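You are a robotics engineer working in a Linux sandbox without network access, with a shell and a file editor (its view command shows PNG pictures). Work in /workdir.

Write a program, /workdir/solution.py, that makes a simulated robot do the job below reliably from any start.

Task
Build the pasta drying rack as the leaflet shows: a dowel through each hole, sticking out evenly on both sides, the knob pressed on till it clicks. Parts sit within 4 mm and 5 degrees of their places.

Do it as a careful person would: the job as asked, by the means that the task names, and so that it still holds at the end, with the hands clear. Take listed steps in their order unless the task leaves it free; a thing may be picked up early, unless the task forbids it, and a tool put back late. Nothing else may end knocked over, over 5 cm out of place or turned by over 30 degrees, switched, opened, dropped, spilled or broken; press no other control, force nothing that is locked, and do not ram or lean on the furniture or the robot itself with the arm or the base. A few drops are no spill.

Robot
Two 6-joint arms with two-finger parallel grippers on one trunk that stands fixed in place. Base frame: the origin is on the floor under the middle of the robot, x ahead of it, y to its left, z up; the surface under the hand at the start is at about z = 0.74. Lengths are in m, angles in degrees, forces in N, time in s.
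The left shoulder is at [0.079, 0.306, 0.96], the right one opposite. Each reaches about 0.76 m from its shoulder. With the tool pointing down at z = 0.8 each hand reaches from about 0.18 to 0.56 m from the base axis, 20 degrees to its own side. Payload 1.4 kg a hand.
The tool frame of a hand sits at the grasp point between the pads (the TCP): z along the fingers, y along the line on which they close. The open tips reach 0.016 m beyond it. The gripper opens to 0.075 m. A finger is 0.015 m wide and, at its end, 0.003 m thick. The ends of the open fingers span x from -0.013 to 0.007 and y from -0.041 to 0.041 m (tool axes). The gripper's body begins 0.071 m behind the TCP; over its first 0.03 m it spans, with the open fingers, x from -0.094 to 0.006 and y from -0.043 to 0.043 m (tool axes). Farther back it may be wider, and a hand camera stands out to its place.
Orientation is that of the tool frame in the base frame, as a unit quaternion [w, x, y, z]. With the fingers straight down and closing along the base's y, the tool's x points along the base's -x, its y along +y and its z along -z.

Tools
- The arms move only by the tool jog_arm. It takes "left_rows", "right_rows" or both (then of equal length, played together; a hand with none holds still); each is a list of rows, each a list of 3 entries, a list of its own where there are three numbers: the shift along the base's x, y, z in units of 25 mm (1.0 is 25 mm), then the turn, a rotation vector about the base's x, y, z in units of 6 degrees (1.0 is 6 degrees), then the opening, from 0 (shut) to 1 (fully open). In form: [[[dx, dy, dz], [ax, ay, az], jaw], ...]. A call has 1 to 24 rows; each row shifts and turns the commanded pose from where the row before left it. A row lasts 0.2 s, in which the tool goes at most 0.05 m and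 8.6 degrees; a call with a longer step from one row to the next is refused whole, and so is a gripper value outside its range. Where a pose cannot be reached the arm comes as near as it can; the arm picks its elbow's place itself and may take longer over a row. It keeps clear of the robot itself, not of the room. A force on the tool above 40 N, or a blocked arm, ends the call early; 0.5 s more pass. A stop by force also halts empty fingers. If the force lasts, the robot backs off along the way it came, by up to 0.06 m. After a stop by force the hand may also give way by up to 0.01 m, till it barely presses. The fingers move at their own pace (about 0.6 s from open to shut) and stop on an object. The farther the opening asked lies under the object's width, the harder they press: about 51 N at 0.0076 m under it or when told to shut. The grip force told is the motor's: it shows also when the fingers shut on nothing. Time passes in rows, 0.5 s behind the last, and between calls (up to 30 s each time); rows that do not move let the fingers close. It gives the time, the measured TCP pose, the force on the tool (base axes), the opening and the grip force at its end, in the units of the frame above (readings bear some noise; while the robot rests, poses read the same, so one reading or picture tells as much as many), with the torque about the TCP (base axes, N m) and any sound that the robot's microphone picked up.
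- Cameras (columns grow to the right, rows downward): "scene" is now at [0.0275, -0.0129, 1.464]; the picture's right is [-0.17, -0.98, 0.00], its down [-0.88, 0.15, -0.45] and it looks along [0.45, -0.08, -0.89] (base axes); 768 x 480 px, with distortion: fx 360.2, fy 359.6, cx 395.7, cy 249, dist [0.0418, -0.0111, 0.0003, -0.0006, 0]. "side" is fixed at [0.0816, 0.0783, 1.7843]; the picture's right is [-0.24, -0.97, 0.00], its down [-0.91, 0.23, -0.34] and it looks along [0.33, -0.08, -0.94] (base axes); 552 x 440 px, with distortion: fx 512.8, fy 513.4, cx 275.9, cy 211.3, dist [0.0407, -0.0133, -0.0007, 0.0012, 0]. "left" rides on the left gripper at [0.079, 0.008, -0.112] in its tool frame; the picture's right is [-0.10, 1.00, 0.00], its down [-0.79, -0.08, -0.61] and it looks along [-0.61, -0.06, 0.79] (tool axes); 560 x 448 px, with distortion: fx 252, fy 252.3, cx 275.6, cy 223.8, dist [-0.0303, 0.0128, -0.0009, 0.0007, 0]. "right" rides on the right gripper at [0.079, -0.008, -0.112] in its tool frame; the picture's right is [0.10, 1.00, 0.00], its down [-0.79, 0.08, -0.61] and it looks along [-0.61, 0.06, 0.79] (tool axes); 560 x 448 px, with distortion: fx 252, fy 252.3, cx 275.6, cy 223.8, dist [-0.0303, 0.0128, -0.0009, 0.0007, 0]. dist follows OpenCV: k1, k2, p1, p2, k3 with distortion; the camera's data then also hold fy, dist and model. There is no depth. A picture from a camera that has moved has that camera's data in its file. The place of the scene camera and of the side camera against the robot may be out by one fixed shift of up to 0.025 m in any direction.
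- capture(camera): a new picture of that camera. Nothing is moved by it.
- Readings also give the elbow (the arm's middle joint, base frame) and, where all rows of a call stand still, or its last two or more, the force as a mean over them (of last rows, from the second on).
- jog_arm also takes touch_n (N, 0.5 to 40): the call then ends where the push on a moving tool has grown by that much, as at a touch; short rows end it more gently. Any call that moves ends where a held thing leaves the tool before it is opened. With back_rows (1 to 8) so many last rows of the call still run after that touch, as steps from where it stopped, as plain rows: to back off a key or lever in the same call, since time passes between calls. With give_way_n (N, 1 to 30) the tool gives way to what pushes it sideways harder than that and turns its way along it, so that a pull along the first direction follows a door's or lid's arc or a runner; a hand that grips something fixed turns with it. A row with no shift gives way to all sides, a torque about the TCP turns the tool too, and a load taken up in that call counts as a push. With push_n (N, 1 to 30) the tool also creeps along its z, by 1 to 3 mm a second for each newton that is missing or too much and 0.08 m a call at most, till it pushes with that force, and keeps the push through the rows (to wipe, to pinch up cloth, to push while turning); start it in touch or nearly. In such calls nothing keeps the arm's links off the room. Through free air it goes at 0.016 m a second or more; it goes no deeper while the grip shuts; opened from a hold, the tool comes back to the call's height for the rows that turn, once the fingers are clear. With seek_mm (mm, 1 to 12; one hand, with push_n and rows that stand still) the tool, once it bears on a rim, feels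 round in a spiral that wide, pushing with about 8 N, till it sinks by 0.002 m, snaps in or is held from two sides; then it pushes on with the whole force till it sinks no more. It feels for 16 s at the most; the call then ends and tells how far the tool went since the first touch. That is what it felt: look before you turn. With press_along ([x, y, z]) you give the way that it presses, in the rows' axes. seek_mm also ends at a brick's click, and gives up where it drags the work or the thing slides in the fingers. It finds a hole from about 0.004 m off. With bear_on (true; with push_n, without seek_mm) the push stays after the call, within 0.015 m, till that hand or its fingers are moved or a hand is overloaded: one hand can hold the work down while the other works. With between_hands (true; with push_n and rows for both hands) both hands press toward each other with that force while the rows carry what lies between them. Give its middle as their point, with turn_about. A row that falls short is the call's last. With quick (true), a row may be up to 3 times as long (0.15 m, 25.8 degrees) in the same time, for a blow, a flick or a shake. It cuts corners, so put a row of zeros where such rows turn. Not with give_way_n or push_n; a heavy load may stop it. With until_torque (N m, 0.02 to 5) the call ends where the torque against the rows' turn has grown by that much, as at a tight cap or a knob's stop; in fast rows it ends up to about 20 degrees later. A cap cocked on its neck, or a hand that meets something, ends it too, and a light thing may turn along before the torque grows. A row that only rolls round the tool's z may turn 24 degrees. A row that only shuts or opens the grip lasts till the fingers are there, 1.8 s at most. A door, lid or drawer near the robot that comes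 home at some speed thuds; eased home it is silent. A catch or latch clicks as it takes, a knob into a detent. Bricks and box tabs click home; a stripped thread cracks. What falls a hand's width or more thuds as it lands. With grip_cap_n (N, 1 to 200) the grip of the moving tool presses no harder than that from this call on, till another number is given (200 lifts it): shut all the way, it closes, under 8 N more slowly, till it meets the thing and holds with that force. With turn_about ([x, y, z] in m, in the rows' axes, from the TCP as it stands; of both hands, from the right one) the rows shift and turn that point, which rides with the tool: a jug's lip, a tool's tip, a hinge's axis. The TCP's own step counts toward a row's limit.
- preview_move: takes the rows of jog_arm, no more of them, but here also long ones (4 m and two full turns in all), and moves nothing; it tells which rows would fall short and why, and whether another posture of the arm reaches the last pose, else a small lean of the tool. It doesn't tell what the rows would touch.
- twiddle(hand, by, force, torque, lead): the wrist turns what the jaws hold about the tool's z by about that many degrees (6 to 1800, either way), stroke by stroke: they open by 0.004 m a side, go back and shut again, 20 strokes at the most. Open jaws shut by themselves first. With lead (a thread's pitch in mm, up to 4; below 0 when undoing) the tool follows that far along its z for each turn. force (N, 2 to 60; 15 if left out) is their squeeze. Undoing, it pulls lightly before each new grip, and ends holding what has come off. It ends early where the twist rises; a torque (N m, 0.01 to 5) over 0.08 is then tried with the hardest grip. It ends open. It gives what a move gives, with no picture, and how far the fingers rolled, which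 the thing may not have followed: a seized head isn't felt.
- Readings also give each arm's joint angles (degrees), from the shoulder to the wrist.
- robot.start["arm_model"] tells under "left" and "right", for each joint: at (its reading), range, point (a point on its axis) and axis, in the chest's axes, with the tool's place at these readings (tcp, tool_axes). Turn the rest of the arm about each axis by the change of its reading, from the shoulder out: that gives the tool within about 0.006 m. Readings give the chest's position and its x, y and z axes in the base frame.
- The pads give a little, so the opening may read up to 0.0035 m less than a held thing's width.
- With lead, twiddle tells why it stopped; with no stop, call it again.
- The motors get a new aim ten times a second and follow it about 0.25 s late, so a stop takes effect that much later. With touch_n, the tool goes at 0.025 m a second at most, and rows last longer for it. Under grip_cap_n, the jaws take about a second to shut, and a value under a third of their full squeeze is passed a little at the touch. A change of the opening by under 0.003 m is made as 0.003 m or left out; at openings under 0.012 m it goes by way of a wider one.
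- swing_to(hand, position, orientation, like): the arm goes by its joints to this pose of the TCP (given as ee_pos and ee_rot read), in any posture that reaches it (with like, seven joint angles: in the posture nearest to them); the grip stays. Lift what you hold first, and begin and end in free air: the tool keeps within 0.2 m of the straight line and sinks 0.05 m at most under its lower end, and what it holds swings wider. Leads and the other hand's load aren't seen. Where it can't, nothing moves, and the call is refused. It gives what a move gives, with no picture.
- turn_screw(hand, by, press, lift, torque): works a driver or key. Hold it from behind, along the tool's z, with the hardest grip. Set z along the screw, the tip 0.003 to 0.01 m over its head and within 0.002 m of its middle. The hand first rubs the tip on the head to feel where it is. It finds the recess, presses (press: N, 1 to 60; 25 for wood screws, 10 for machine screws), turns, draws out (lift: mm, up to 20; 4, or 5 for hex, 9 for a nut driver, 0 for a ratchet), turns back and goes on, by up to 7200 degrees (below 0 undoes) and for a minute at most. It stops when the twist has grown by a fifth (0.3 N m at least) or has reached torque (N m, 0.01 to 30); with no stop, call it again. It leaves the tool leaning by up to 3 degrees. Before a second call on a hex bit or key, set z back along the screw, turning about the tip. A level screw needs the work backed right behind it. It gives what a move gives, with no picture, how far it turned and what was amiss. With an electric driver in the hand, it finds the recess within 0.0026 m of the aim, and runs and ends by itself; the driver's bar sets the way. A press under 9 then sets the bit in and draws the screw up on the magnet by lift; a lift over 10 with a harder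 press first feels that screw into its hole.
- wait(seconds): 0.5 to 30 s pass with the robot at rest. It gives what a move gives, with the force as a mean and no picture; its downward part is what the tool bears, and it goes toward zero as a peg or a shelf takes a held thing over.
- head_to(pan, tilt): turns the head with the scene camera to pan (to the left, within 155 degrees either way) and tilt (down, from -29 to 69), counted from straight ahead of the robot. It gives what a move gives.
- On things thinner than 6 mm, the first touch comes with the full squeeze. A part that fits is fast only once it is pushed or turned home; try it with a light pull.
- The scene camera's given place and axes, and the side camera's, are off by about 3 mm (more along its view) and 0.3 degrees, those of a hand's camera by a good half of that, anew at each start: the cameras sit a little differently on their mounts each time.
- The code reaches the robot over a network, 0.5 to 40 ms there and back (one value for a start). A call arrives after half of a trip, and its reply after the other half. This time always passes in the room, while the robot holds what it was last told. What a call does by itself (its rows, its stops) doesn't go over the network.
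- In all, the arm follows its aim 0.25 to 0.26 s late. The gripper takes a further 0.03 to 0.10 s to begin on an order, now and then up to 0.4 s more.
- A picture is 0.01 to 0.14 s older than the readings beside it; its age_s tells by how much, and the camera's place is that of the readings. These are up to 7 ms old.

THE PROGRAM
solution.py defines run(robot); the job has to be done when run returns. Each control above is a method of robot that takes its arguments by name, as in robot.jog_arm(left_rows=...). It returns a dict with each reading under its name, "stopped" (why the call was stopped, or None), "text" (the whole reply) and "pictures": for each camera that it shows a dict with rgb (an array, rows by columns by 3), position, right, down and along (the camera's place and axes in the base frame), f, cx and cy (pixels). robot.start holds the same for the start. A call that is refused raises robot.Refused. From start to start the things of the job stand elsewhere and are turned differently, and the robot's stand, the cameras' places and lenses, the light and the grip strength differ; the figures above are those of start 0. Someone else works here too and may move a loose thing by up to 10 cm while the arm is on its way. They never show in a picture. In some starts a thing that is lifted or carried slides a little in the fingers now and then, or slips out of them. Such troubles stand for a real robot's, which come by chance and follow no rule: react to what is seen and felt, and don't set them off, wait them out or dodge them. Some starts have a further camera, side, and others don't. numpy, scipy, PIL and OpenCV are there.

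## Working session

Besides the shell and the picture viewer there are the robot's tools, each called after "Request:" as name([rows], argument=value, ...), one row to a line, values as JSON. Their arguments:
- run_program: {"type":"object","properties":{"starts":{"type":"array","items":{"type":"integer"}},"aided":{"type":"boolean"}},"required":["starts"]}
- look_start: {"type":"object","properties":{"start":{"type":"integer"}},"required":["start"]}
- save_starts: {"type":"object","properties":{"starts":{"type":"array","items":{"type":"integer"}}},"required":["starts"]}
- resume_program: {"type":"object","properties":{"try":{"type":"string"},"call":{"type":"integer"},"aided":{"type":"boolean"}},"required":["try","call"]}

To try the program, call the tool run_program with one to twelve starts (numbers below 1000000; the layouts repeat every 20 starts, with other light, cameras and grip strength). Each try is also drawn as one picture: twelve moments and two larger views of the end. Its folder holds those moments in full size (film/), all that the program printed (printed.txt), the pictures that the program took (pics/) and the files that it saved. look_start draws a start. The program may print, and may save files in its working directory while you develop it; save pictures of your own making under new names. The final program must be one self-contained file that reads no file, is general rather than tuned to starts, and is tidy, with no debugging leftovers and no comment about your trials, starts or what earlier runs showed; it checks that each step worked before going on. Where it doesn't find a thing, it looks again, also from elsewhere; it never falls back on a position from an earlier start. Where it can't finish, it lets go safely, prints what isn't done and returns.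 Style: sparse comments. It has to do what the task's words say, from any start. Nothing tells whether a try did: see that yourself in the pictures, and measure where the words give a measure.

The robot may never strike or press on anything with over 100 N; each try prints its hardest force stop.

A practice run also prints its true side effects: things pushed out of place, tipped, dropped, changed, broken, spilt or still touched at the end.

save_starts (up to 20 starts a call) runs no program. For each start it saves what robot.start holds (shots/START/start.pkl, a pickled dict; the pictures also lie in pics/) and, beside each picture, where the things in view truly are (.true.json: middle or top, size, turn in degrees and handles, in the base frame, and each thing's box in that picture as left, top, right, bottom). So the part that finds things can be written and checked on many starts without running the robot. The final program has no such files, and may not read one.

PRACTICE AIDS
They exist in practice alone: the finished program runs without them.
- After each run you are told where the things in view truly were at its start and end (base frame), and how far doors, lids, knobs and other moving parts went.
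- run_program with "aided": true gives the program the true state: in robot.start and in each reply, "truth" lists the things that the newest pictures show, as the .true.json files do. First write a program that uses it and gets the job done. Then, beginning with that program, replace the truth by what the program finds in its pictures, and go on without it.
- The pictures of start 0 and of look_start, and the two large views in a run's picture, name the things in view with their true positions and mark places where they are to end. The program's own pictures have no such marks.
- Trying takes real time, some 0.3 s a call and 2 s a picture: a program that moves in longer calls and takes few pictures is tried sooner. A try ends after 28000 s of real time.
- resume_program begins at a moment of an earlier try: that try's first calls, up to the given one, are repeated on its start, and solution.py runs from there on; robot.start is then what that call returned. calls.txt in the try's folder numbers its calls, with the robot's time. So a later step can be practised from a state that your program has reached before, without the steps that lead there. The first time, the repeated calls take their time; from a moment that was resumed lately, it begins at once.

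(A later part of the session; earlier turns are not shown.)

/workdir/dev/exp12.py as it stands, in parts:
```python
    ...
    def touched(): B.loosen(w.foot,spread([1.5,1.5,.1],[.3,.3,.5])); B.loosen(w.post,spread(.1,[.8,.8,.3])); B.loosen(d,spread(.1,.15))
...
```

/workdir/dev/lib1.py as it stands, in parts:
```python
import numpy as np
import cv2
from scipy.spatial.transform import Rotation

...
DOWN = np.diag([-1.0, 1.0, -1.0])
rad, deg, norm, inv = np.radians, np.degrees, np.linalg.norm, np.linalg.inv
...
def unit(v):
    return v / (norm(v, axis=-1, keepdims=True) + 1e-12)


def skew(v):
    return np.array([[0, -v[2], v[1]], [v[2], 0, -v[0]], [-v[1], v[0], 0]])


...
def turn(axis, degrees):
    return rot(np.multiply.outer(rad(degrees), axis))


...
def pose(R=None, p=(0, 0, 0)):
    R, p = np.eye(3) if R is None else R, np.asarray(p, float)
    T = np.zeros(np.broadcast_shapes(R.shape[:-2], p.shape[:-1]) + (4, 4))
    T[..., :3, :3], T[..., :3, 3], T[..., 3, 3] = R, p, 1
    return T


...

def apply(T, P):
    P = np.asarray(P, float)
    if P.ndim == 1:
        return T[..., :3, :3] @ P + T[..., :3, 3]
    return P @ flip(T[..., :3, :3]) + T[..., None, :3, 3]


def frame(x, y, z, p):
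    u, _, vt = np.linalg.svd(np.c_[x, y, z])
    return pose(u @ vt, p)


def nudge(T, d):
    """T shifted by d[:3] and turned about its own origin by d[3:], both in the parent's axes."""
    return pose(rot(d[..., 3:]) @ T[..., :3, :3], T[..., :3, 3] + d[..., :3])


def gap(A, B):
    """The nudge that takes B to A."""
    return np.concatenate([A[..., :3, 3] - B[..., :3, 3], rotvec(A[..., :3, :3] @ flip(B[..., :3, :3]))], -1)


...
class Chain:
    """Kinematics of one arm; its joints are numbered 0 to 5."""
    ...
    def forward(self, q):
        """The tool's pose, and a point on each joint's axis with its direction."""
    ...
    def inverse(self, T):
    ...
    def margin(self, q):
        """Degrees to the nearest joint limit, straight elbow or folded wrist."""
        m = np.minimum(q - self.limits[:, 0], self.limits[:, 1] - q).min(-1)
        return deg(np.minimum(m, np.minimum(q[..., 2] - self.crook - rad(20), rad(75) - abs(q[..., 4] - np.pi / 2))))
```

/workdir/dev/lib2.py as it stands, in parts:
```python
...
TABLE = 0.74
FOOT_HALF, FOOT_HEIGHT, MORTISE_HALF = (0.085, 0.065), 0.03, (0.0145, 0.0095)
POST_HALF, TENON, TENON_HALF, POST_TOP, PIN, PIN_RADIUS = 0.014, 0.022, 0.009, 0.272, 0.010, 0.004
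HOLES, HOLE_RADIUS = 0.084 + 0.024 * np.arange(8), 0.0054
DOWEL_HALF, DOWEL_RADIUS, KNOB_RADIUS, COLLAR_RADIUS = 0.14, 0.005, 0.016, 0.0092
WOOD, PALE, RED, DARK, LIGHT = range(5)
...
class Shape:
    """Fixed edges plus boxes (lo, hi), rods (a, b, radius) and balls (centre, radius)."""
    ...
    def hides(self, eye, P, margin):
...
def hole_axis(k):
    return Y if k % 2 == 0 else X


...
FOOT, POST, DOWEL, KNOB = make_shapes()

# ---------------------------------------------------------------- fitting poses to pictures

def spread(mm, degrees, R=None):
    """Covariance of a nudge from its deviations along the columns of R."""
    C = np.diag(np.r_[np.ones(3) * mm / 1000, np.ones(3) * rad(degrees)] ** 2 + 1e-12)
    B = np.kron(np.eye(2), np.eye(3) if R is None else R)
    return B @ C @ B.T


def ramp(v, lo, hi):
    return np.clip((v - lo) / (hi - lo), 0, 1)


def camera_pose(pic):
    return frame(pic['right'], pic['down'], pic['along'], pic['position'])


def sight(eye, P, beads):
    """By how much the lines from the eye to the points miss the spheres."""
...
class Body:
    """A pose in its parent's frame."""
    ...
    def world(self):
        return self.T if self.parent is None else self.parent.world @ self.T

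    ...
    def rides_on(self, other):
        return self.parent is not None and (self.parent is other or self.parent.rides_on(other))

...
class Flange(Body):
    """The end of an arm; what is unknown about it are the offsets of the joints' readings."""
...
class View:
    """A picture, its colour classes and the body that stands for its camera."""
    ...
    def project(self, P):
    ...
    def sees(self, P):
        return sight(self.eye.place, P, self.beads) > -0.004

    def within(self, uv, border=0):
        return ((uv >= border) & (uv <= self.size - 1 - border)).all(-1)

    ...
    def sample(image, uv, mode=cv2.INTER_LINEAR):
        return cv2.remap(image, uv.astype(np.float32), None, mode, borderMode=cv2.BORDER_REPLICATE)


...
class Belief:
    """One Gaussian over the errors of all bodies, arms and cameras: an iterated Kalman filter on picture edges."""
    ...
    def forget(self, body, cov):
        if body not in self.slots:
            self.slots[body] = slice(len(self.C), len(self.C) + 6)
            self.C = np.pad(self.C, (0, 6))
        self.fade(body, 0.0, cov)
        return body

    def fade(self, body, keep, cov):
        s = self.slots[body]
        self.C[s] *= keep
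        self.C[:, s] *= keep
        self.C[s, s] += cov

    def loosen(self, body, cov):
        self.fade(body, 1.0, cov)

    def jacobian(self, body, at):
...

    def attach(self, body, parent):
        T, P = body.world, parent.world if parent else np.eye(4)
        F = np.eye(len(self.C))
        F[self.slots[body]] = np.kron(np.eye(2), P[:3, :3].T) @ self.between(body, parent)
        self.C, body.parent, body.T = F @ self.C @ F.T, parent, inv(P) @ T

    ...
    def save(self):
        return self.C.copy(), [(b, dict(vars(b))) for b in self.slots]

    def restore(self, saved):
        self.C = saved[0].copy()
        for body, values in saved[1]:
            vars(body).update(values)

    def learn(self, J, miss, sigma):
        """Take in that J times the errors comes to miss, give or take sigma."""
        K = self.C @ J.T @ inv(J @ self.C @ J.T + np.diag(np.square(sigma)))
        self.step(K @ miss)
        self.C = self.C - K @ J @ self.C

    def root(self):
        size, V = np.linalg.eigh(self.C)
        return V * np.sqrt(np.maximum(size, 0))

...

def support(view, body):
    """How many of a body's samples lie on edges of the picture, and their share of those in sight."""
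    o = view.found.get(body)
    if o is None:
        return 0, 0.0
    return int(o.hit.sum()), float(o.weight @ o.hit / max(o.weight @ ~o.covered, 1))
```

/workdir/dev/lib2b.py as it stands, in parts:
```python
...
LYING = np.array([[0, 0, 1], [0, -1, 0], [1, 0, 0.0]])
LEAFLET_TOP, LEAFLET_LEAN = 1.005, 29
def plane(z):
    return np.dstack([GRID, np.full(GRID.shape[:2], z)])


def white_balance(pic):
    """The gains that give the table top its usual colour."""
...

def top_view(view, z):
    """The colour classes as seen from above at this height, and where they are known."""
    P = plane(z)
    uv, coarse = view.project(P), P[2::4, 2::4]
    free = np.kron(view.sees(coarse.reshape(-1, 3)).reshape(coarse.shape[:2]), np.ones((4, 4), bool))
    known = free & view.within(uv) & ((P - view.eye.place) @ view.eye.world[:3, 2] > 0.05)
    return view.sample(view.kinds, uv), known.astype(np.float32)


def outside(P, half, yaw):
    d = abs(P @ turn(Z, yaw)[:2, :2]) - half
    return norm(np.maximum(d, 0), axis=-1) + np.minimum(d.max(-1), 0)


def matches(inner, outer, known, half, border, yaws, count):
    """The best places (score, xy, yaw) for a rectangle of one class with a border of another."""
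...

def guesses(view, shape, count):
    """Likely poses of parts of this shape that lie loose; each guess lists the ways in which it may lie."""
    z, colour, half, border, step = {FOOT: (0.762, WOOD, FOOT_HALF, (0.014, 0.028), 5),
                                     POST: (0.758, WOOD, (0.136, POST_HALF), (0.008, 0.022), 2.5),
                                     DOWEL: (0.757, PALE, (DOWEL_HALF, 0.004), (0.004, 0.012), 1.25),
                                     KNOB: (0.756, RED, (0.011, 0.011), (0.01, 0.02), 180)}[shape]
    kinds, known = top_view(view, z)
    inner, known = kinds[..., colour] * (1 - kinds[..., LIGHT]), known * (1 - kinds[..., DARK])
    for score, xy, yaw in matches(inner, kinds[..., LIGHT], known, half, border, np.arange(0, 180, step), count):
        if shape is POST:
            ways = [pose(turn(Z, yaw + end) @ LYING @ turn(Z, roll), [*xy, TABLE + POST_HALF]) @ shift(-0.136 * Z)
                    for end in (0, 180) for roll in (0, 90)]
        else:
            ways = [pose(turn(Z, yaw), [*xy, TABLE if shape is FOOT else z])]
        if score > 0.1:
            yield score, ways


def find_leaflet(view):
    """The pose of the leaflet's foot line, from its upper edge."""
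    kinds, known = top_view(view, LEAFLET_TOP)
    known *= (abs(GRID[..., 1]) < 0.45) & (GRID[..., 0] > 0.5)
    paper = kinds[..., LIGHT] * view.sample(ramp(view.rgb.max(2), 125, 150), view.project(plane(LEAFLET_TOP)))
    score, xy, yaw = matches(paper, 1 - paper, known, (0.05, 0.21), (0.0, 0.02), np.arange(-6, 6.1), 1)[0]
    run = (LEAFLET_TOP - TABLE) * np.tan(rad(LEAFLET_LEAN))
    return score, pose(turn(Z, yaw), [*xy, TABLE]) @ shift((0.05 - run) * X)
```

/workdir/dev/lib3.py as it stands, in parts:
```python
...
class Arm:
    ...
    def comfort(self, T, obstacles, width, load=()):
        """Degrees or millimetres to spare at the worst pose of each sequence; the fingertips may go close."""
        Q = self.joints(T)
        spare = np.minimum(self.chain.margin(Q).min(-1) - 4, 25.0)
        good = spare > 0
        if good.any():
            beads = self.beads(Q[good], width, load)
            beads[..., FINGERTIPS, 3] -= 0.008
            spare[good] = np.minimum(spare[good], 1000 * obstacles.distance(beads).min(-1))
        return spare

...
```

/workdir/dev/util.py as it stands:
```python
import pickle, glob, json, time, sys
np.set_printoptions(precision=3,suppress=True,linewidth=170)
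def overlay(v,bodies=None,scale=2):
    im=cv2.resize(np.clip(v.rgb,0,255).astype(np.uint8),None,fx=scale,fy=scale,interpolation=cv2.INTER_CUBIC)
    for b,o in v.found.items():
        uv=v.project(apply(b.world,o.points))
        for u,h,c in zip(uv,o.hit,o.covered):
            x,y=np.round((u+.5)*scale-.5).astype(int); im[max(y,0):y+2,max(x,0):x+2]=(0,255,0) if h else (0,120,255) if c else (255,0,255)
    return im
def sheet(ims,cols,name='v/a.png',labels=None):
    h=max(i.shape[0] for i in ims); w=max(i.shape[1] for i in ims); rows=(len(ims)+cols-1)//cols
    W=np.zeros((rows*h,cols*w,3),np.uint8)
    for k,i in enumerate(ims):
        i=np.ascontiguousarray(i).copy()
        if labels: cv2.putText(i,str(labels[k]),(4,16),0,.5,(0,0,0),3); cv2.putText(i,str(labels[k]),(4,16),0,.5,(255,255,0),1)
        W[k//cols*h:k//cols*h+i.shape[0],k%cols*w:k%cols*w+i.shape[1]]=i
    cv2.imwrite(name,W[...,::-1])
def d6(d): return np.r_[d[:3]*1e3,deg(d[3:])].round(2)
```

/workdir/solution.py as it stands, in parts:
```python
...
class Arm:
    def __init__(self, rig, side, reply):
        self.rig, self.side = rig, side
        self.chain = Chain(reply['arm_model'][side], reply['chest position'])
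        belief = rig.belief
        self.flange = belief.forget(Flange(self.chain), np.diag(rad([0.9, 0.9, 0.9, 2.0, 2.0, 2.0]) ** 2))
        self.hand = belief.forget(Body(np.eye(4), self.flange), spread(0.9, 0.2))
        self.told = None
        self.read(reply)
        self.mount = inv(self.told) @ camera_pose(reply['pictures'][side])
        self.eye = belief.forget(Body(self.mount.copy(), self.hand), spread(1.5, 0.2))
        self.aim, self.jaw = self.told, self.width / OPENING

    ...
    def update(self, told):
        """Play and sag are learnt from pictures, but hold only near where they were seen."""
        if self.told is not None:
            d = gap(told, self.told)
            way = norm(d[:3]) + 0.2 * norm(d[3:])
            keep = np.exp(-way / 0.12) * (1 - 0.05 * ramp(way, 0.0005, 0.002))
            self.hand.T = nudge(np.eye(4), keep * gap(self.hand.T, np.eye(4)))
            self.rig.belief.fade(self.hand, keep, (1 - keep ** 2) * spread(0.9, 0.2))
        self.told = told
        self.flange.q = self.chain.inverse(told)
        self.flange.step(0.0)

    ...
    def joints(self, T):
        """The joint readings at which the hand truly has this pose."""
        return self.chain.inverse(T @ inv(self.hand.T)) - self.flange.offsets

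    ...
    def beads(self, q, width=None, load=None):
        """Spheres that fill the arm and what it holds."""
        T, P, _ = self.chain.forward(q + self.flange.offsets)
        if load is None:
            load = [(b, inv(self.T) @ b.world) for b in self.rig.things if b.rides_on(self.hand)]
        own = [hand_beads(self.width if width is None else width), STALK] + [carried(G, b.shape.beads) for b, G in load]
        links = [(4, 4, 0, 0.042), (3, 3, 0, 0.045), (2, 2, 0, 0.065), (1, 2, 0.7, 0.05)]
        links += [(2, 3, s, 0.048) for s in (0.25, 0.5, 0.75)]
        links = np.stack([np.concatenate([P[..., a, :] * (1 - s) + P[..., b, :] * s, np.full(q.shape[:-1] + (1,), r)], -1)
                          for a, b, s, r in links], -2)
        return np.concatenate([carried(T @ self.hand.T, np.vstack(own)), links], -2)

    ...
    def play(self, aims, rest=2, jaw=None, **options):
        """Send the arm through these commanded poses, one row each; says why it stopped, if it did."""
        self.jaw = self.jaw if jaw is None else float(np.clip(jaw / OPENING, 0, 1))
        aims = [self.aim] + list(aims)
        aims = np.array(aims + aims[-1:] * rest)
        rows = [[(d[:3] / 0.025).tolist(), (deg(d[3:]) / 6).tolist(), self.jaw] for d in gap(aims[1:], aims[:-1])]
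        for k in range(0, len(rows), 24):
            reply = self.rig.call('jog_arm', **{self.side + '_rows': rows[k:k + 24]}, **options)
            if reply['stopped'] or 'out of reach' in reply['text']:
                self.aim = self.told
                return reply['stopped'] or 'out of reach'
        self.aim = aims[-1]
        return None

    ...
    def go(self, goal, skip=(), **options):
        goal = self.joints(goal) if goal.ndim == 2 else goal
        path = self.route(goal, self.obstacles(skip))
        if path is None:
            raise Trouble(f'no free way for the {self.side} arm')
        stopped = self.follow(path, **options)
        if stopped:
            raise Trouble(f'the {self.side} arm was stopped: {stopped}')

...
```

```bash
cd /workdir; mkdir -p src; cp dev/lib1.py src/a_kin.py; cp dev/lib2.py src/b_vision.py; cp dev/lib2b.py src/c_find.py
python3 - <<'E'
s=open('/workdir/src/a_kin.py').read()
s=s.replace("import numpy as np\nimport cv2\n",'"""Builds the pasta drying rack: one hand carries each part while the other hand\'s camera guides it in."""\nfrom collections import namedtuple\nfrom contextlib import contextmanager, suppress\n\nimport cv2\nimport numpy as np\n')
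s=s.replace("def apply(T, P):","def spin(axis, degrees):\n    return pose(turn(axis, degrees))\n\n\ndef apply(T, P):")
open('/workdir/src/a_kin.py','w').write(s)

s=open('/workdir/src/b_vision.py').read()
i=s.index("def support(view, body):")
s=s[:i]+'''def support(views, body):
    """How many of a body's samples lie on edges of the pictures, and how many are in sight."""
    outlines = [v.found[body] for v in views if body in v.found]
    return sum(o.weight @ o.hit for o in outlines), sum(o.weight @ ~o.covered for o in outlines)
'''
s=s.replace("""    def attach(self, body, parent):""","""    def doubt(self, body, other, at):
        J = (self.jacobian(body, at) - self.jacobian(other, at))[:3]
        return np.sqrt(np.linalg.eigvalsh(J @ self.C @ J.T)[-1])

    def tie(self, body, eye):
        \"\"\"The body's place was read off this camera's picture, so it shares the camera's error.\"\"\"
        J, ray, F = self.jacobian(eye, body.place), body.place - eye.place, np.eye(len(self.C))
        F[self.slots[body]][:2] += J[:2] - np.outer(ray[:2] / ray[2], J[2])
        self.C = F @ self.C @ F.T

    def attach(self, body, parent):""")
i=s.index("    def learn(self, J, miss, sigma):"); j=s.index("    def root(self):")
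s=s[:i]+'''    @contextmanager
    def supposing(self):
        saved = self.save()
        try:
            yield
        finally:
            self.restore(saved)

'''+s[j:]
open('/workdir/src/b_vision.py','w').write(s)

s=open('/workdir/src/c_find.py').read()
i=s.index("def top_view(view, z):"); j=s.index("def outside(")
s=s[:i]+'''def top_view(view, z, bodies=()):
    """The colour classes as seen from above at this height, and where neither arms nor the bodies hide them."""
    P, eye = plane(z), view.eye.place
    uv, coarse = view.project(P), P[::2, ::2].reshape(-1, 3)
    free = view.sees(coarse)
    for body in bodies:
        back = inv(body.world)
        free &= ~body.shape.hides(apply(back, eye), apply(back, coarse), 0.003)
    free = np.kron(free.reshape(P[::2, ::2].shape[:2]), np.ones((2, 2), bool))
    known = free & view.within(uv) & ((P - eye) @ view.eye.world[:3, 2] > 0.05)
    return view.sample(view.kinds, uv), known.astype(np.float32)


'''+s[j:]
i=s.index("def guesses("); j=s.index("def find_leaflet")
s=s[:i]+'''def guesses(view, shape, count, bodies):
    """Likely loose parts of this shape besides the known bodies; each guess lists the ways in which it may lie."""
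    z, colour, half, border, step, least = {FOOT: (0.762, WOOD, FOOT_HALF, (0.014, 0.028), 5, 0.45),
                                            POST: (0.758, WOOD, (0.136, POST_HALF), (0.008, 0.022), 2.5, 0.4),
                                            DOWEL: (0.757, PALE, (DOWEL_HALF, 0.004), (0.004, 0.012), 1.25, 0.3),
                                            KNOB: (0.756, RED, (0.011, 0.011), (0.01, 0.02), 180, 0.5)}[shape]
    kinds, known = top_view(view, z, bodies)
    inner, known = kinds[..., colour] * (1 - kinds[..., LIGHT]), known * (1 - kinds[..., DARK])
    for score, xy, yaw in matches(inner, kinds[..., LIGHT], known, half, border, np.arange(0, 180, step), count):
        T = pose(turn(Z, yaw), [*xy, {FOOT: TABLE, POST: TABLE + POST_HALF}.get(shape, z)])
        if score < least:
            return
        if shape is POST:
            yield [T @ spin(Z, end) @ pose(LYING) @ spin(Z, roll) @ shift(-s * Z)
                   for end in (0, 180) for roll in (0, 90) for s in (0.128, 0.144)]
        else:
            yield T @ shift(np.outer([0, -0.016, 0.016], X)) if shape is DOWEL else [T]


'''+s[j:]
open('/workdir/src/c_find.py','w').write(s)
E
cat > src/d_arm.py <<'E'


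# ---------------------------------------------------------------- arms

OPENING = 0.075
PARKED = rad([-50, -10, 115, 60, 90, 0])
LEVERS = np.array([0.45, 0.45, 0.4, 0.25, 0.2, 0.15])
STIFFNESS = np.array([330, 330, 450, 13, 13, 13])
FINGER = np.array([[-0.003, 0.002, 0.006, 0.009], [-0.006, 0.002, -0.008, 0.012], [-0.014, 0.004, -0.026, 0.017],
                   [-0.012, 0.010, -0.048, 0.018], [-0.04, 0.008, -0.05, 0.018], [-0.012, 0.014, -0.068, 0.02],
                   [-0.046, 0.014, -0.068, 0.02], [-0.078, 0.012, -0.068, 0.02]])
FINGERTIPS = [0, 1, len(FINGER), len(FINGER) + 1]
PALM = np.array([[x, y, -0.082, 0.022] for x in (-0.015, -0.073) for y in (-0.033, 0, 0.033)]
                + [[-0.044, 0, z, 0.034] for z in (-0.11, -0.145, -0.185)])
STALK = np.array([[x, 0, -0.125, 0.011] for x in (0.0, 0.02, 0.04, 0.06)] + [[0.085, 0, -0.12, 0.022]])
LINKS = [(4, 4, 0, 0.042), (3, 3, 0, 0.045), (2, 2, 0, 0.065), (1, 2, 0.7, 0.05),
         (2, 3, 0.25, 0.048), (2, 3, 0.5, 0.048), (2, 3, 0.75, 0.048)]


class Trouble(Exception):
    pass


class Slipped(Trouble):
    pass


def travel(a, b):
    return norm((a - b) * LEVERS, axis=-1)


def hand_beads(width):
    finger = FINGER + [0, width / 2, 0, 0]
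    return np.vstack([finger, finger * [1, -1, 1, 1], PALM])


def carried(T, beads):
    P = apply(T, beads[:, :3])
    return np.concatenate([P, np.broadcast_to(beads[:, 3:], P.shape[:-1] + (1,))], -1)


def headroom(beads):
    """Height above whatever may lie on the table."""
    return (beads[..., 2] - beads[..., 3]).min(-1) - TABLE - 0.03


class Obstacles:
    """The solids of some bodies, and spheres."""

    def __init__(self, bodies, beads=()):
        solids = [(b.world, *s) for b in bodies for s in b.shape.solids]
        back = inv([T @ shift((lo + hi) / 2) for T, lo, hi, _ in solids]).astype(np.float32)
        self.R, self.p = back[:, :3, :3].transpose(2, 1, 0).reshape(3, -1), back[:, :3, 3].T
        self.half = np.array([(hi - lo) / 2 for _, lo, hi, _ in solids], np.float32).T
        self.radius, self.beads = np.array([s[3] for s in solids], np.float32), np.array(beads, np.float32)

    def distance(self, beads):
        P = beads[..., :3].reshape(-1, 3).astype(np.float32)
        d = abs((P @ self.R).reshape(len(P), *self.p.shape) + self.p) - self.half
        out = np.maximum(d, 0)
        d = (np.sqrt((out * out).sum(1)) + np.minimum(d.max(1), 0) - self.radius).min(1)
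        if len(self.beads):
            c = self.beads[:, :3]
            apart = np.sqrt(np.maximum((P * P).sum(1)[:, None] - 2 * P @ c.T + (c * c).sum(1), 0))
            d = np.minimum(d, (apart - self.beads[:, 3]).min(1) - 0.012)
        return (d.reshape(beads.shape[:-1]) - beads[..., 3]).min(-1)


class Arm:
    def __init__(self, rig, side, reply):
        self.rig, self.side, belief = rig, side, rig.belief
        self.chain = Chain(reply['arm_model'][side], reply['chest position'])
        self.flange = belief.forget(Flange(self.chain), np.diag(rad([0.9, 0.9, 0.9, 2.0, 2.0, 2.0]) ** 2))
        self.hand = belief.forget(Body(np.eye(4), self.flange), spread(0.9, 0.2))
        self.told = None
        self.read(reply)
        self.mount = inv(self.told) @ camera_pose(reply['pictures'][side])
        self.eye = belief.forget(Body(self.mount.copy(), self.hand), spread(1.5, 0.2))
        self.aim, self.jaw = self.told, self.width / OPENING

    def read(self, reply):
        w, *v = reply[self.side + '_ee_rot']
        self.width = reply[self.side + '_width']
        self.update(pose(Rotation.from_quat([*v, w]).as_matrix(), reply[self.side + '_ee_pos']))

    def update(self, told):
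        """Play and sag are learnt from pictures, but hold only near where they were seen."""
        if self.told is not None:
            d = gap(told, self.told)
            way = norm(d[:3]) + 0.2 * norm(d[3:])
            keep = np.exp(-way / 0.12) * (1 - 0.05 * ramp(way, 0.0005, 0.002))
            self.hand.T = nudge(np.eye(4), keep * gap(self.hand.T, np.eye(4)))
            self.rig.belief.fade(self.hand, keep, (1 - keep ** 2) * spread(0.9, 0.2))
        self.told = told
        self.flange.q = self.chain.inverse(told)
        self.flange.step(0.0)

    @property
    def T(self):
        return self.hand.world

    @property
    def q(self):
        return self.flange.q

    @property
    def other(self):
        return self.rig.arms[self is self.rig.arms[0]]

    @property
    def load(self):
        return next((b for b in self.rig.parts if b.parent is self.hand), None)

    def joints(self, T):
        """The joint readings at which the hand truly has this pose."""
        return self.chain.inverse(T @ inv(self.hand.T)) - self.flange.offsets

    def error(self, T):
        return gap(self.chain.forward(self.joints(T))[0], self.told)

    def beads(self, q, width=None, loaded=True):
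        """Spheres that fill the arm and what it holds."""
        T, P, _ = self.chain.forward(q + self.flange.offsets)
        own = [hand_beads(self.width if width is None else width), STALK]
        own += [carried(inv(self.T) @ b.world, b.shape.beads) for b in self.rig.things if loaded and b.rides_on(self.hand)]
        links = [np.insert(P[..., a, :] * (1 - s) + P[..., b, :] * s, 3, r, -1) for a, b, s, r in LINKS]
        return np.concatenate([carried(T @ self.hand.T, np.vstack(own)), np.stack(links, -2)], -2)

    def obstacles(self, skip=(), beads=()):
        return Obstacles([b for b in self.rig.things + self.rig.fixtures if b not in skip and not b.rides_on(self.hand)], beads)

    def comfort(self, T, obstacles, width, loaded=False):
        """Degrees or millimetres to spare at the worst pose of each sequence; the fingertips may go close."""
        Q = self.joints(T)
        spare = self.chain.margin(Q).min(-1) - 4
        good = spare > 0
        if good.any():
            beads = self.beads(Q[good], width, loaded)
            beads[..., FINGERTIPS, 3] -= 0.008
            spare[good] = np.minimum(spare[good], 1000 * obstacles.distance(beads).min(-1))
        return 30 * np.tanh(spare / 30)

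    def play(self, aims, rest=2, jaw=None):
        """Send the arm through these commanded poses, one row each."""
        self.jaw = self.jaw if jaw is None else jaw / OPENING
        aims = [self.aim] + list(aims)
        aims = np.array(aims + aims[-1:] * rest)
        rows = [[(d[:3] / 0.025).tolist(), (deg(d[3:]) / 6).tolist(), min(self.jaw, 1.0)] for d in gap(aims[1:], aims[:-1])]
        for k in range(0, len(rows), 24):
            reply = self.rig.call('jog_arm', **{self.side + '_rows': rows[k:k + 24]})
            stopped = reply['stopped'] or 'out of reach' in reply['text'] and 'out of reach'
            self.aim = self.told if stopped else aims[min(k + 24, len(rows))]
            self.rig.feel()
            if stopped:
                raise Trouble(f'the {self.side} arm was stopped: {stopped}')

    def shift(self, d, pace=0.02, rest=2):
        d = np.r_[d, np.zeros(6 - len(d))]
        n = int(max(norm(d[:3]) / pace, norm(d[3:]) / min(6 * pace, rad(7)))) + 1
        self.play([nudge(self.aim, d * k / n) for k in range(1, n + 1)], rest)

    def line(self, T, pace=0.012):
        self.shift(self.error(T), pace)

    def settle(self, T, within=0.0012):
        self.line(T)
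        for _ in range(3):
            d = self.error(T)
            if norm(d[:3]) > 0.009:
                raise Trouble(f'something is in the way of the {self.side} hand')
            if norm(d[:3]) > within or norm(d[3:]) > 6 * within:
                self.shift(d, rest=1)

    def grip(self, width):
        self.play([], jaw=width)

    def bear(self, force, steady):
        """Add to the force on what the hand holds, by bending the soft joints, and keep it over the steady pose."""
        q = self.chain.inverse(self.aim) + force @ self.chain.jacobian(self.q)[:3] / STIFFNESS
        drift = gap(steady, self.told) * [1, 1, 0, 1, 1, 1]
        self.shift(gap(self.chain.forward(q)[0], self.aim) + 0.6 * drift, 0.004, 1)

    def route(self, goal):
        """Joint-space waypoints to the goal that keep clear of everything, or None."""
        obstacles, ends = self.obstacles(beads=self.other.beads(self.other.q, loaded=False)), np.array([self.q, goal])

        def room(Q):
            beads = self.beads(Q)
            return np.stack([obstacles.distance(beads), headroom(beads)], -1)

        def clear(Q):
            need = np.minimum(0.022, (at_ends - 0.002 + 0.12 * travel(Q[:, None], ends)[..., None]).min(1))
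            return (room(Q) >= need).all(1)

        def free(a, b):
            return clear(np.linspace(a, b, int(travel(a, b) / 0.012) + 2)).all()

        at_ends = room(ends)
        if at_ends[1, 0] < min(at_ends[0, 0], -0.01) or self.chain.margin(goal) < 1:
            return None
        if free(*ends):
            return [goal]
        rng, first, last = self.rig.rng, [], []
        for scatter in (0.25, 0.5):
            T = self.chain.forward(ends)[0][rng.integers(2, size=300)]
            away = rng.normal(size=(300, 3)) * 0.15 * scatter + 0.05 * Z - T[:, :3, 2] * rng.uniform(0, 0.12, (300, 1))
            vias = ends[0] + rng.uniform(size=(500, 1)) * (goal - ends[0]) + rng.normal(size=(500, 6)) * scatter
            vias = np.vstack([self.chain.inverse(shift(away) @ T), vias + rad([0, -15, -5, 0, 0, 0])])
            vias = vias[self.chain.margin(vias) > 4]
            vias = vias[clear(vias)]
            vias = vias[np.argsort(travel(vias[:, None], ends).sum(1))]
            for via in np.vstack([vias[:80], vias[80::4]]):
                a, b = free(ends[0], via), free(via, goal)
                if a and b:
                    return [via, goal]
                pairs = [(via, q) for q in last if a] + [(p, via) for p in first if b]
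                for p, q in sorted(pairs, key=lambda pair: travel(*pair))[:6]:
                    if free(p, q):
                        return [p, q, goal]
                first, last = first + [via] * int(a), last + [via] * int(b)
        return None

    def go(self, goal, jaw=None):
        """Move through free air to a pose or to joint angles."""
        goal = self.joints(goal) if goal.ndim == 2 else goal
        path = self.route(goal)
        if path is None:
            raise Trouble(f'there is no free way for the {self.side} arm')
        aims, start = [], self.chain.inverse(self.aim)
        for end in path:
            n, excess = 0, 2
            while excess > 1:
                n = max(n + 1, int(n * excess))
                leg = self.chain.forward(np.linspace(start, end, n + 1))[0]
                steps = gap(leg[1:], leg[:-1])
                excess = max(norm(steps[:, :3], axis=1).max() / 0.035, norm(steps[:, 3:], axis=1).max() / rad(8))
            aims, start = aims + list(leg[1:]) + [leg[-1]], end
        self.play(aims, 2, jaw)

    def park(self):
        if self.load is None and travel(self.q, PARKED) > 0.03:
            self.go(PARKED)

    def back_off(self):
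        """Get clear of what is near, by the straight move that leaves most room."""
        ways = unit(np.array([Z, X + 0.6 * Z, -self.T[:3, 2], Z - self.T[:3, 2]]))
        moves = ways[:, None] * np.array([0.04, 0.02])[:, None]
        T = shift(moves.reshape(-1, 1, 3) * [[0.5], [1]]) @ self.T
        obstacles = self.obstacles(beads=self.other.beads(self.other.q, loaded=False))
        ease = self.comfort(T.reshape(-1, 1, 4, 4), obstacles, self.width, True).reshape(-1, 2).sum(1)
        self.shift(moves.reshape(-1, 3)[np.argmax(ease + 3 * np.repeat(ways[:, 2], 2))])

    def viewpoints(self, points, near, far, sweep=(), count=9000):
        """Free postures in which this hand's camera sees all the points, and the camera's places in them."""
        rng, points = self.rig.rng, np.atleast_2d(points)
        toward = unit(rng.normal(size=(count, 3)) * [1, 1, 0.7] + 0.5 * unit(points[0] - self.chain.base) - 0.7 * Z)
        side = unit(np.cross(Z, toward))
        R = np.stack([np.cross(side, toward), side, toward], -1) @ turn(Z, rng.normal(size=count) * 70)
        R = R @ turn(Y, rng.uniform(6, 50, count)) @ turn(X, rng.uniform(-25, 25, count))
        eyes = points.mean(0) - toward * rng.uniform(near, far, (count, 1))
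        T = pose(R, eyes - R @ self.eye.T[:3, 3])
        Q, C = self.joints(T), apply(inv(T @ self.eye.T), points)
        keep = (self.chain.margin(Q) > 8) & (abs(C[..., :2]) < C[..., 2:] * [0.95, 0.78]).all((1, 2))
        Q, T, eyes, other = Q[keep], T[keep], eyes[keep], self.other.beads(self.other.q, loaded=False)
        keep = (sight(self.eye.T[:3, 3], apply(inv(T), points), hand_beads(OPENING)) > 0.003).all(1)
        keep &= (sight(eyes, points, other) > 0).all(1)
        Q, eyes = Q[keep], eyes[keep]
        beads = self.beads(Q, OPENING)
        keep = (self.obstacles(beads=np.vstack([other, *sweep])).distance(beads) > 0.025) & (headroom(beads) > 0.01)
        return Q[keep], eyes[keep]

    def visit(self, Q, score):
        """Go to the best of these postures that can be got to."""
        for k in np.argsort(-score)[:6]:
            try:
                self.go(Q[k], OPENING)
                return k
            except Slipped:
                raise
            except Trouble:
                continue
        raise Trouble(f'the {self.side} camera has no place to look from')
E
cat > src/e_rig.py <<'E'


# ---------------------------------------------------------------- the robot and what it knows of the table

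Handling = namedtuple('Handling', 'name grasps turns opening width way tip depth')


def grasps_from_above(place, tilts, depth):
    return np.array([shift(place) @ spin(Z, half_turn) @ spin(Y, -tilt) @ pose(DOWN) @ shift([0.003, 0, -depth])
                     for half_turn in (0, 180) for tilt in tilts])


HANDLING = {
    FOOT: Handling('foot', grasps_from_above([0, (FOOT_HALF[1] + MORTISE_HALF[1]) / 2, 0.023], range(-20, 21, 10), 0.009),
                   spin(Z, [0, 180]), 0.067, FOOT_HALF[1] - MORTISE_HALF[1], -Z, np.zeros(3), 0.0),
    POST: Handling('post', np.concatenate([spin(Z, roll) @ pose(LYING.T) @ grasps_from_above([0.156, 0, 0], range(-20, 41, 10), 0.002)
                                           for roll in (0, 90, 180, 270)]),
                   spin(Z, [0]), 0.055, 2 * POST_HALF, -Z, np.zeros(3), TENON),
    DOWEL: Handling('dowel', grasps_from_above([-0.112, 0, 0], range(-40, 41, 10), 0.004),
                    spin(Z, [0, 180]), 0.03, 2 * DOWEL_RADIUS, X, DOWEL_HALF * X, DOWEL_HALF + POST_HALF),
    KNOB: Handling('knob', grasps_from_above([0, 0, 0], range(20, 46, 5), 0.005)[:6],
                   spin(Z, np.arange(0, 360, 15)), 0.055, 2 * KNOB_RADIUS, -Z, -KNOB_RADIUS * Z, PIN)}


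def fixture(lo, hi, T=np.eye(4)):
    shape = Shape()
    shape.solids = [(np.array(lo, float), np.array(hi, float), 0.0)]
    return Body(T, shape=shape)


class Rig:
    def __init__(self, robot):
        self.robot, self.belief, self.rng = robot, Belief(), np.random.default_rng(0)
        self.parts = [self.belief.forget(Body(np.eye(4), None, shape), spread(0, 0))
                      for shape in [FOOT, POST, KNOB] + [DOWEL] * len(HOLES)]
        self.foot, self.post, self.knob, *self.dowels = self.parts
        self.missing, self.untouched = list(self.parts), set(self.parts)
        self.fixtures = [fixture([-1, -2, 0], [2, 2, TABLE]), fixture([-0.3, -0.43, 0.795], [0.158, 0.43, 0.862]),
                         fixture([-0.05, -0.04, 0.8], [0.05, 0.04, 1.5])]
        self.gains = {name: white_balance(pic) for name, pic in robot.start['pictures'].items()}
        self.arms = [Arm(self, side, robot.start) for side in ('left', 'right')]
        self.scene_eye, self.sounds = None, []

    @property
    def things(self):
        """The parts whose places are known."""
        return [b for b in self.parts if not any(b is m or b.rides_on(m) for m in self.missing)]

    def lose(self, body):
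        if body not in self.missing:
            self.missing.append(body)
        self.untouched.discard(body)
        body.parent = None

    def call(self, name, **arguments):
        try:
            reply = getattr(self.robot, name)(**arguments)
        except self.robot.Refused as refusal:
            raise Trouble(f'{name} was refused: {refusal}')
        for arm in self.arms:
            arm.read(reply)
        self.sounds.append(str(reply.get('heard', '')))
        return reply

    def feel(self):
        for arm in self.arms:
            body = arm.load
            if body and arm.width < 0.6 * HANDLING[body.shape].width:
                self.lose(body)
                raise Slipped(f'the {HANDLING[body.shape].name} slipped out of the {arm.side} hand')

    def picture(self, arm=None):
        name = arm.side if arm else 'scene'
        pic = self.robot.capture(camera=name)['pictures'][name]
        if arm:
            arm.update(camera_pose(pic) @ inv(arm.mount))
        elif self.scene_eye is None:
            self.scene_eye = self.belief.forget(Body(camera_pose(pic)), spread(12, 0.35))
        beads = [carried(a.T, hand_beads(a.width)) if a is arm else a.beads(a.q, loaded=False) for a in self.arms]
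        return View(pic, arm.eye if arm else self.scene_eye, np.vstack(beads), self.gains[name])

    def astray(self, views, body):
        hits, in_sight = support(views, body)
        return in_sight >= 10 and hits < (0.25 if body.shape is KNOB else 0.45) * in_sight

    def observe(self, views, bodies):
        """Learn from the views; gives the bodies that aren't where they were believed to be."""
        bodies, saved = [b for b in bodies if b in self.things], self.belief.save()
        self.belief.fit(views, bodies, self.things)
        astray = [b for b in bodies if self.astray(views, b)]
        if astray:
            self.belief.restore(saved)
            self.belief.fit(views, [b for b in bodies if b not in astray], self.things)
        return astray

    def choose(self, views, body, ways, others=()):
        """Try each way in which the body may lie and keep the best, if the views bear it out."""
        best, kept = 0, None
        for T in ways:
            with self.belief.supposing():
                body.T = T
                self.belief.fit(views, [body, *others], self.things)
                hits, in_sight = support(views, body)
                if hits >= 4 and not self.astray(views, body) and 1000 + 2 * hits - in_sight > best + 1:
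                    best, kept = 1000 + 2 * hits - in_sight, self.belief.save()
        if kept:
            self.belief.restore(kept)
        return kept is not None

    def find(self, view):
        for shape in HANDLING:
            wanted = [b for b in self.missing if b.shape is shape]
            for ways in guesses(view, shape, len(wanted) + 3, self.things) if wanted else []:
                body, saved = wanted[0], self.belief.save()
                flat = body in self.untouched or shape is FOOT
                body.T = ways[0]
                self.belief.forget(body, spread([6, 6, 0.6], [0.1, 0.1, 2]) if flat else spread([7, 7, 6], 2))
                self.belief.tie(body, view.eye)
                self.missing.remove(body)
                if self.choose([view], body, ways):
                    wanted.remove(body)
                else:
                    self.missing.append(body)
                    self.belief.restore(saved)
                if not wanted:
                    break

    def look_around(self):
        """Views of the table: first from the head, then from the hands."""
        for arm in self.arms:
            arm.park()
        yield self.picture()
        for y in (0.05, -0.1, 0.25, -0.3, 0.0, -0.2):
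            arm, spot = self.arms[y < 0], np.array([self.rng.uniform(0.3, 0.45), y, TABLE])
            if arm.load is None:
                Q, eyes = arm.viewpoints(spot, 0.36, 0.45)
                arm.visit(Q, unit(eyes - spot)[:, 2])
                yield self.picture(arm)
                arm.park()

    def survey(self):
        """Check the parts that lie or stand on the table, and find those that are missing."""
        for view in self.look_around():
            loose = [b for b in self.things if b.parent is None]
            for body in loose:
                self.belief.loosen(body, spread([2, 2, 0.1], [0.05, 0.05, 1]))
            for body in self.observe([view], loose):
                self.lose(body)
            self.find(view)
            if not self.missing:
                return
        raise Trouble('not found: ' + ', '.join(HANDLING[b.shape].name for b in self.missing))

    def calibrate(self):
        """Learn each arm's joint offsets from unlike views of the parts."""
        for arm in self.arms:
            arm.other.park()
            seen = []
            for _ in range(4):
                large = [b for b in (self.foot, self.post) if b in self.things]
                if len(large) < 2:
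                    raise Trouble('a part was moved')
                Q, eyes = arm.viewpoints([self.foot.place, apply(self.post.world, 0.14 * Z)], 0.27, 0.36)
                room = np.minimum(arm.obstacles().distance(arm.beads(Q)), headroom(arm.beads(Q)))
                novelty = np.min([norm(Q - q, axis=1) for q in seen] or [Q[:, 0] * 0], 0)
                seen.append(Q[arm.visit(Q, np.minimum(novelty, 1.3) + unit(eyes - self.foot.place)[:, 2]
                                        + np.minimum(room, 0.06) * 30)])
                view = self.picture(arm)
                for body in self.observe([view], large + [self.knob] if len(seen) == 1 else self.things):
                    if body in large:
                        self.lose(body)

    def furnish(self):
        """Fence off the leaflet, the dowel rests and whatever stands beside the parts."""
        for arm in self.arms:
            arm.park()
        view = self.picture()
        self.observe([view], self.things)
        P = np.vstack([carried(b.world, b.shape.beads) for b in self.things])
        self.area = P[:, :2].min(0), P[:, :2].max(0)
        (_, right), (far, left) = self.area
        score, T = find_leaflet(view)
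        if score < 0.15 or T[0, 3] < far:
            T = shift([far + 0.015, 0, TABLE])
        self.fixtures += [fixture([0, -0.5, -0.1], [0.1, 0.9, 0.31], T @ spin(Y, LEAFLET_LEAN)),
                          fixture([0, left + 0.085, 0], [1, 1, 0.83]), fixture([0, -1, 0], [1, right - 0.085, 0.83])]
        self.rests = [fixture([-0.095, -0.03, -0.02], [0.095, 0.03, -0.005], d.world) for d in self.dowels]
E
cat > src/f_job.py <<'E'


# ---------------------------------------------------------------- the job

HOVER, STANDOFF = 0.05, 0.02
SEATED = shift((FOOT_HEIGHT - TENON) * Z) @ spin(Z, [90, -90])
CAPPED = shift((POST_TOP + KNOB_RADIUS) * Z) @ spin(Z, np.arange(0, 360, 15))
Plan = namedtuple('Plan', 'comfort arm body turn grasp seat')


def threaded(k):
    """The poses of a dowel in hole k, in the post's frame."""
    along = deg(np.arctan2(*hole_axis(k)[1::-1]))
    return np.concatenate([shift(HOLES[k] * Z) @ spin(Z, along + end) @ spin(X, np.arange(-90, 91, 15)) for end in (0, 180)])


def off_table(T):
    """The hand's pose, raised as far as needed to keep its fingertips off the table."""
    lowest = apply(T, [[-0.011, 0, 0.016], [0.005, 0, 0.016]])[..., 2].min(-1)
    return shift(np.multiply.outer(np.maximum(TABLE + 0.001 - lowest, 0), Z)) @ T


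class Job(Rig):
    def __init__(self, robot):
        super().__init__(robot)
        self.holes, self.homes, self.clicked = [None] * len(HOLES), {}, False

    # Planning

    def pick_comfort(self, arm, body):
        """By turn of the body and grasp."""
        how = HANDLING[body.shape]
        T = body.world @ how.turns[:, None] @ how.grasps
        raised = off_table(T)
        ease = arm.comfort(shift(np.outer([0, HOVER / 2, HOVER], Z)) @ raised[:, :, None], arm.obstacles([body]), how.opening)
        return ease - 500 * (raised - T)[..., 2, 3]

    def plan(self, bodies, host, seats):
        """The most comfortable way to bring one of the bodies to one of the seats, which are in the host's frame."""
        how, best = HANDLING[bodies[0].shape], (-np.inf, Plan(-99, *[None] * 5))
        strokes = shift(-np.outer(np.linspace(0, how.depth + STANDOFF, 5), how.way))
        path = (host.world @ seats if host else seats)[:, None] @ strokes
        others = [b for b in self.things if b not in bodies and b not in (host, self.foot) and b.parent is not self.post]
        room = 1000 * Obstacles(others + self.fixtures[1:]).distance(carried(path[:, -1], bodies[0].shape.beads)) + 10
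        held = [arm for arm in self.arms if arm.load in bodies]
        for arm in held or self.arms:
            if held:
                bodies, grasps, ease = [arm.load], inv(arm.load.T)[None], np.full((1, 1, 1), 30.0)
            else:
                grasps, ease = how.grasps, np.array([self.pick_comfort(arm, b) for b in bodies])
            usable, obstacles = ease.max((0, 1)), arm.obstacles(bodies if len(bodies) == 1 else ())
            supply = (ease.max((1, 2)) > 3).sum()
            for g in np.flatnonzero(usable > 0):
                T = path @ grasps[g]
                fit = arm.comfort(np.concatenate([T, T[:, :1] @ shift(-0.04 * Z)], 1), obstacles, how.opening)
                fit = np.minimum(fit, room)
                b, t = np.unravel_index(ease[..., g].argmax(), ease.shape[:2])
                comfort = min(fit.max(), usable[g])
                score = comfort + 0.5 * (fit.max() + usable[g]) + 1.5 * supply
                if score > best[0]:
                    best = score, Plan(comfort, arm, bodies[b], how.turns[t], grasps[g], seats[fit.argmax()])
        return best[1]

    def spare_dowels(self):
        return [d for d in self.dowels if d in self.things and d.parent is not self.post]

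    def footing(self, T):
        """The room round the foot if it stood there, leaving the knob aside."""
        loose = [b for b in self.things if b.parent is None and b not in (self.foot, self.knob)]
        return Obstacles(loose + self.fixtures[1:] + self.rests).distance(carried(T, FOOT.beads))

    def rehearse(self, spot, least):
        """The least comfort of threading all dowels with the foot standing there."""
        with self.belief.supposing():
            self.knob.T = shift(-Z)
            worst = 30 if spot is self.foot.T else self.plan([self.foot], None, spot @ spin(Z, [0, 180])).comfort + 6
            self.foot.T = spot
            for k in range(-1, len(HOLES)):
                if worst > least:
                    host, bodies, seats = (self.foot, [self.post], SEATED) if k < 0 else (self.post, self.spare_dowels(), threaded(k))
                    plan = self.plan(bodies, host, seats)
                    worst = min(worst, plan.comfort + 4)
                    if plan.body:
                        plan.body.parent, plan.body.T = host, plan.seat
        return worst

    def knob_comfort(self, spot, place):
        """How well the knob could be fetched from this place once the rack stands finished on that spot."""
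        with self.belief.supposing():
            self.foot.T, self.knob.T = spot, place
            self.post.parent, self.post.T = self.foot, SEATED[0]
            for k, dowel in enumerate(self.dowels):
                dowel.parent, dowel.T = self.post, threaded(k)[0]
            room = 1000 * Obstacles([self.foot]).distance(carried(place, KNOB.beads))
            return min(room - 4, self.plan([self.knob], self.post, CAPPED).comfort) if room > 10 else -99

    def choose_spot(self):
        """Where the foot should stand: both rows of holes at about 45 degrees, with room for the dowels' tails."""
        (near, right), (far, left) = self.area
        spots = np.array([pose(turn(Z, yaw), [x, y, TABLE]) for x in np.arange(max(near + 0.085, 0.27), far, 0.01)
                          for y in np.arange(right, left, 0.015) for yaw in (45, 135)])
        spots = spots[self.footing(spots) > 0.01]
        knob = norm(apply(inv(spots), self.knob.place)[:, :2], axis=1)
        cost = (norm(spots[:, :2, 3] - [0.4, (left + right) / 2], axis=1) + 0.3 * norm(spots[:, :3, 3] - self.foot.place, axis=1)
                - 0.5 * np.minimum(knob, 0.2) - np.minimum(self.footing(spots), 0.025))
        best, chosen = self.rehearse(self.foot.T, 8), self.foot.T
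        if best > 14 and self.knob_comfort(chosen, self.knob.T) > 6:
            return chosen
        best = best if best > 8 else 0
        for n, spot in enumerate(spots[np.argsort(cost)][:150]):
            comfort = self.rehearse(spot, best)
            if comfort > best:
                best, chosen = comfort, spot
            if best > 16 - n / 6:
                break
        return chosen

    # Moving parts

    def slacken(self, body, mm, degrees):
        """Allow for a held body having slid in the fingers."""
        B = np.eye(6)
        B[:3, 3:] = -skew(body.T[:3, 3])
        self.belief.loosen(body, B @ spread(mm, degrees) @ B.T)

    def jostle(self):
        """Allow for the rack having been touched."""
        self.belief.loosen(self.foot, spread([1.2, 1.2, 0.05], [0.1, 0.1, 0.5]))
        if self.post.parent is self.foot:
            self.belief.loosen(self.post, spread(0.1, [0.8, 0.8, 0.4]))

    def confirm(self, arms, bodies):
        views = [self.picture(arm) for arm in arms]
        astray = self.observe(views, bodies)
        if astray:
            for body in astray:
                if body.parent in [arm.hand for arm in self.arms]:
                    self.slacken(body, [8, 1, 8], [2, 7, 2])
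                else:
                    self.belief.loosen(body, spread([8, 8, 0.5], [0.3, 0.3, 4]) if body.parent is None else spread(0.5, 2))
            astray = self.observe(views, bodies)
        for body in astray:
            if body.parent is None:
                self.lose(body)
        if astray:
            raise Trouble(f'the {HANDLING[astray[0].shape].name} is not where it was')
        return views

    def inspect(self, arm, body, at):
        """Look at a body from two sides."""
        Q, eyes = arm.viewpoints(at, 0.18, 0.28)
        sides, last = unit(eyes - at), unit(arm.eye.place - at)
        for _ in range(2):
            last = sides[arm.visit(Q, np.minimum(norm(sides - last, axis=1), 1) + 0.5 * sides[:, 2] - travel(Q, arm.q))]
            self.confirm([arm], [body])

    def pick(self, plan):
        arm, body, how = plan.arm, plan.body, HANDLING[plan.body.shape]

        def grasp(height):
            return shift(height * Z) @ off_table(body.world @ plan.grasp)

        body.T = body.T @ plan.turn
        arm.other.park()
        if self.belief.doubt(body, None, grasp(0)[:3, 3]) > 0.004:
            self.inspect(arm, body, body.place)
        arm.go(grasp(HOVER), how.opening)
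        self.belief.loosen(body, spread([3, 3, 0.1], [0.05, 0.05, 1]))
        self.confirm([arm], [body])
        arm.settle(grasp(0.6 * HOVER), 0.002)
        self.confirm([arm], [body])
        try:
            arm.settle(grasp(0))
            arm.grip(0)
            if not -0.005 < arm.width - how.width < 0.003:
                raise Trouble(f'the {arm.side} hand missed the {how.name}')
        except Trouble:
            arm.grip(how.opening)
            arm.shift(HOVER * Z)
            self.lose(body)
            raise
        self.homes[body] = body.T
        self.untouched.discard(body)
        self.belief.attach(body, arm.hand)
        self.slacken(body, 1, 0.7)
        arm.shift(0.02 * Z, 0.01, 0)
        arm.back_off()

    def put_down(self, arm, place):
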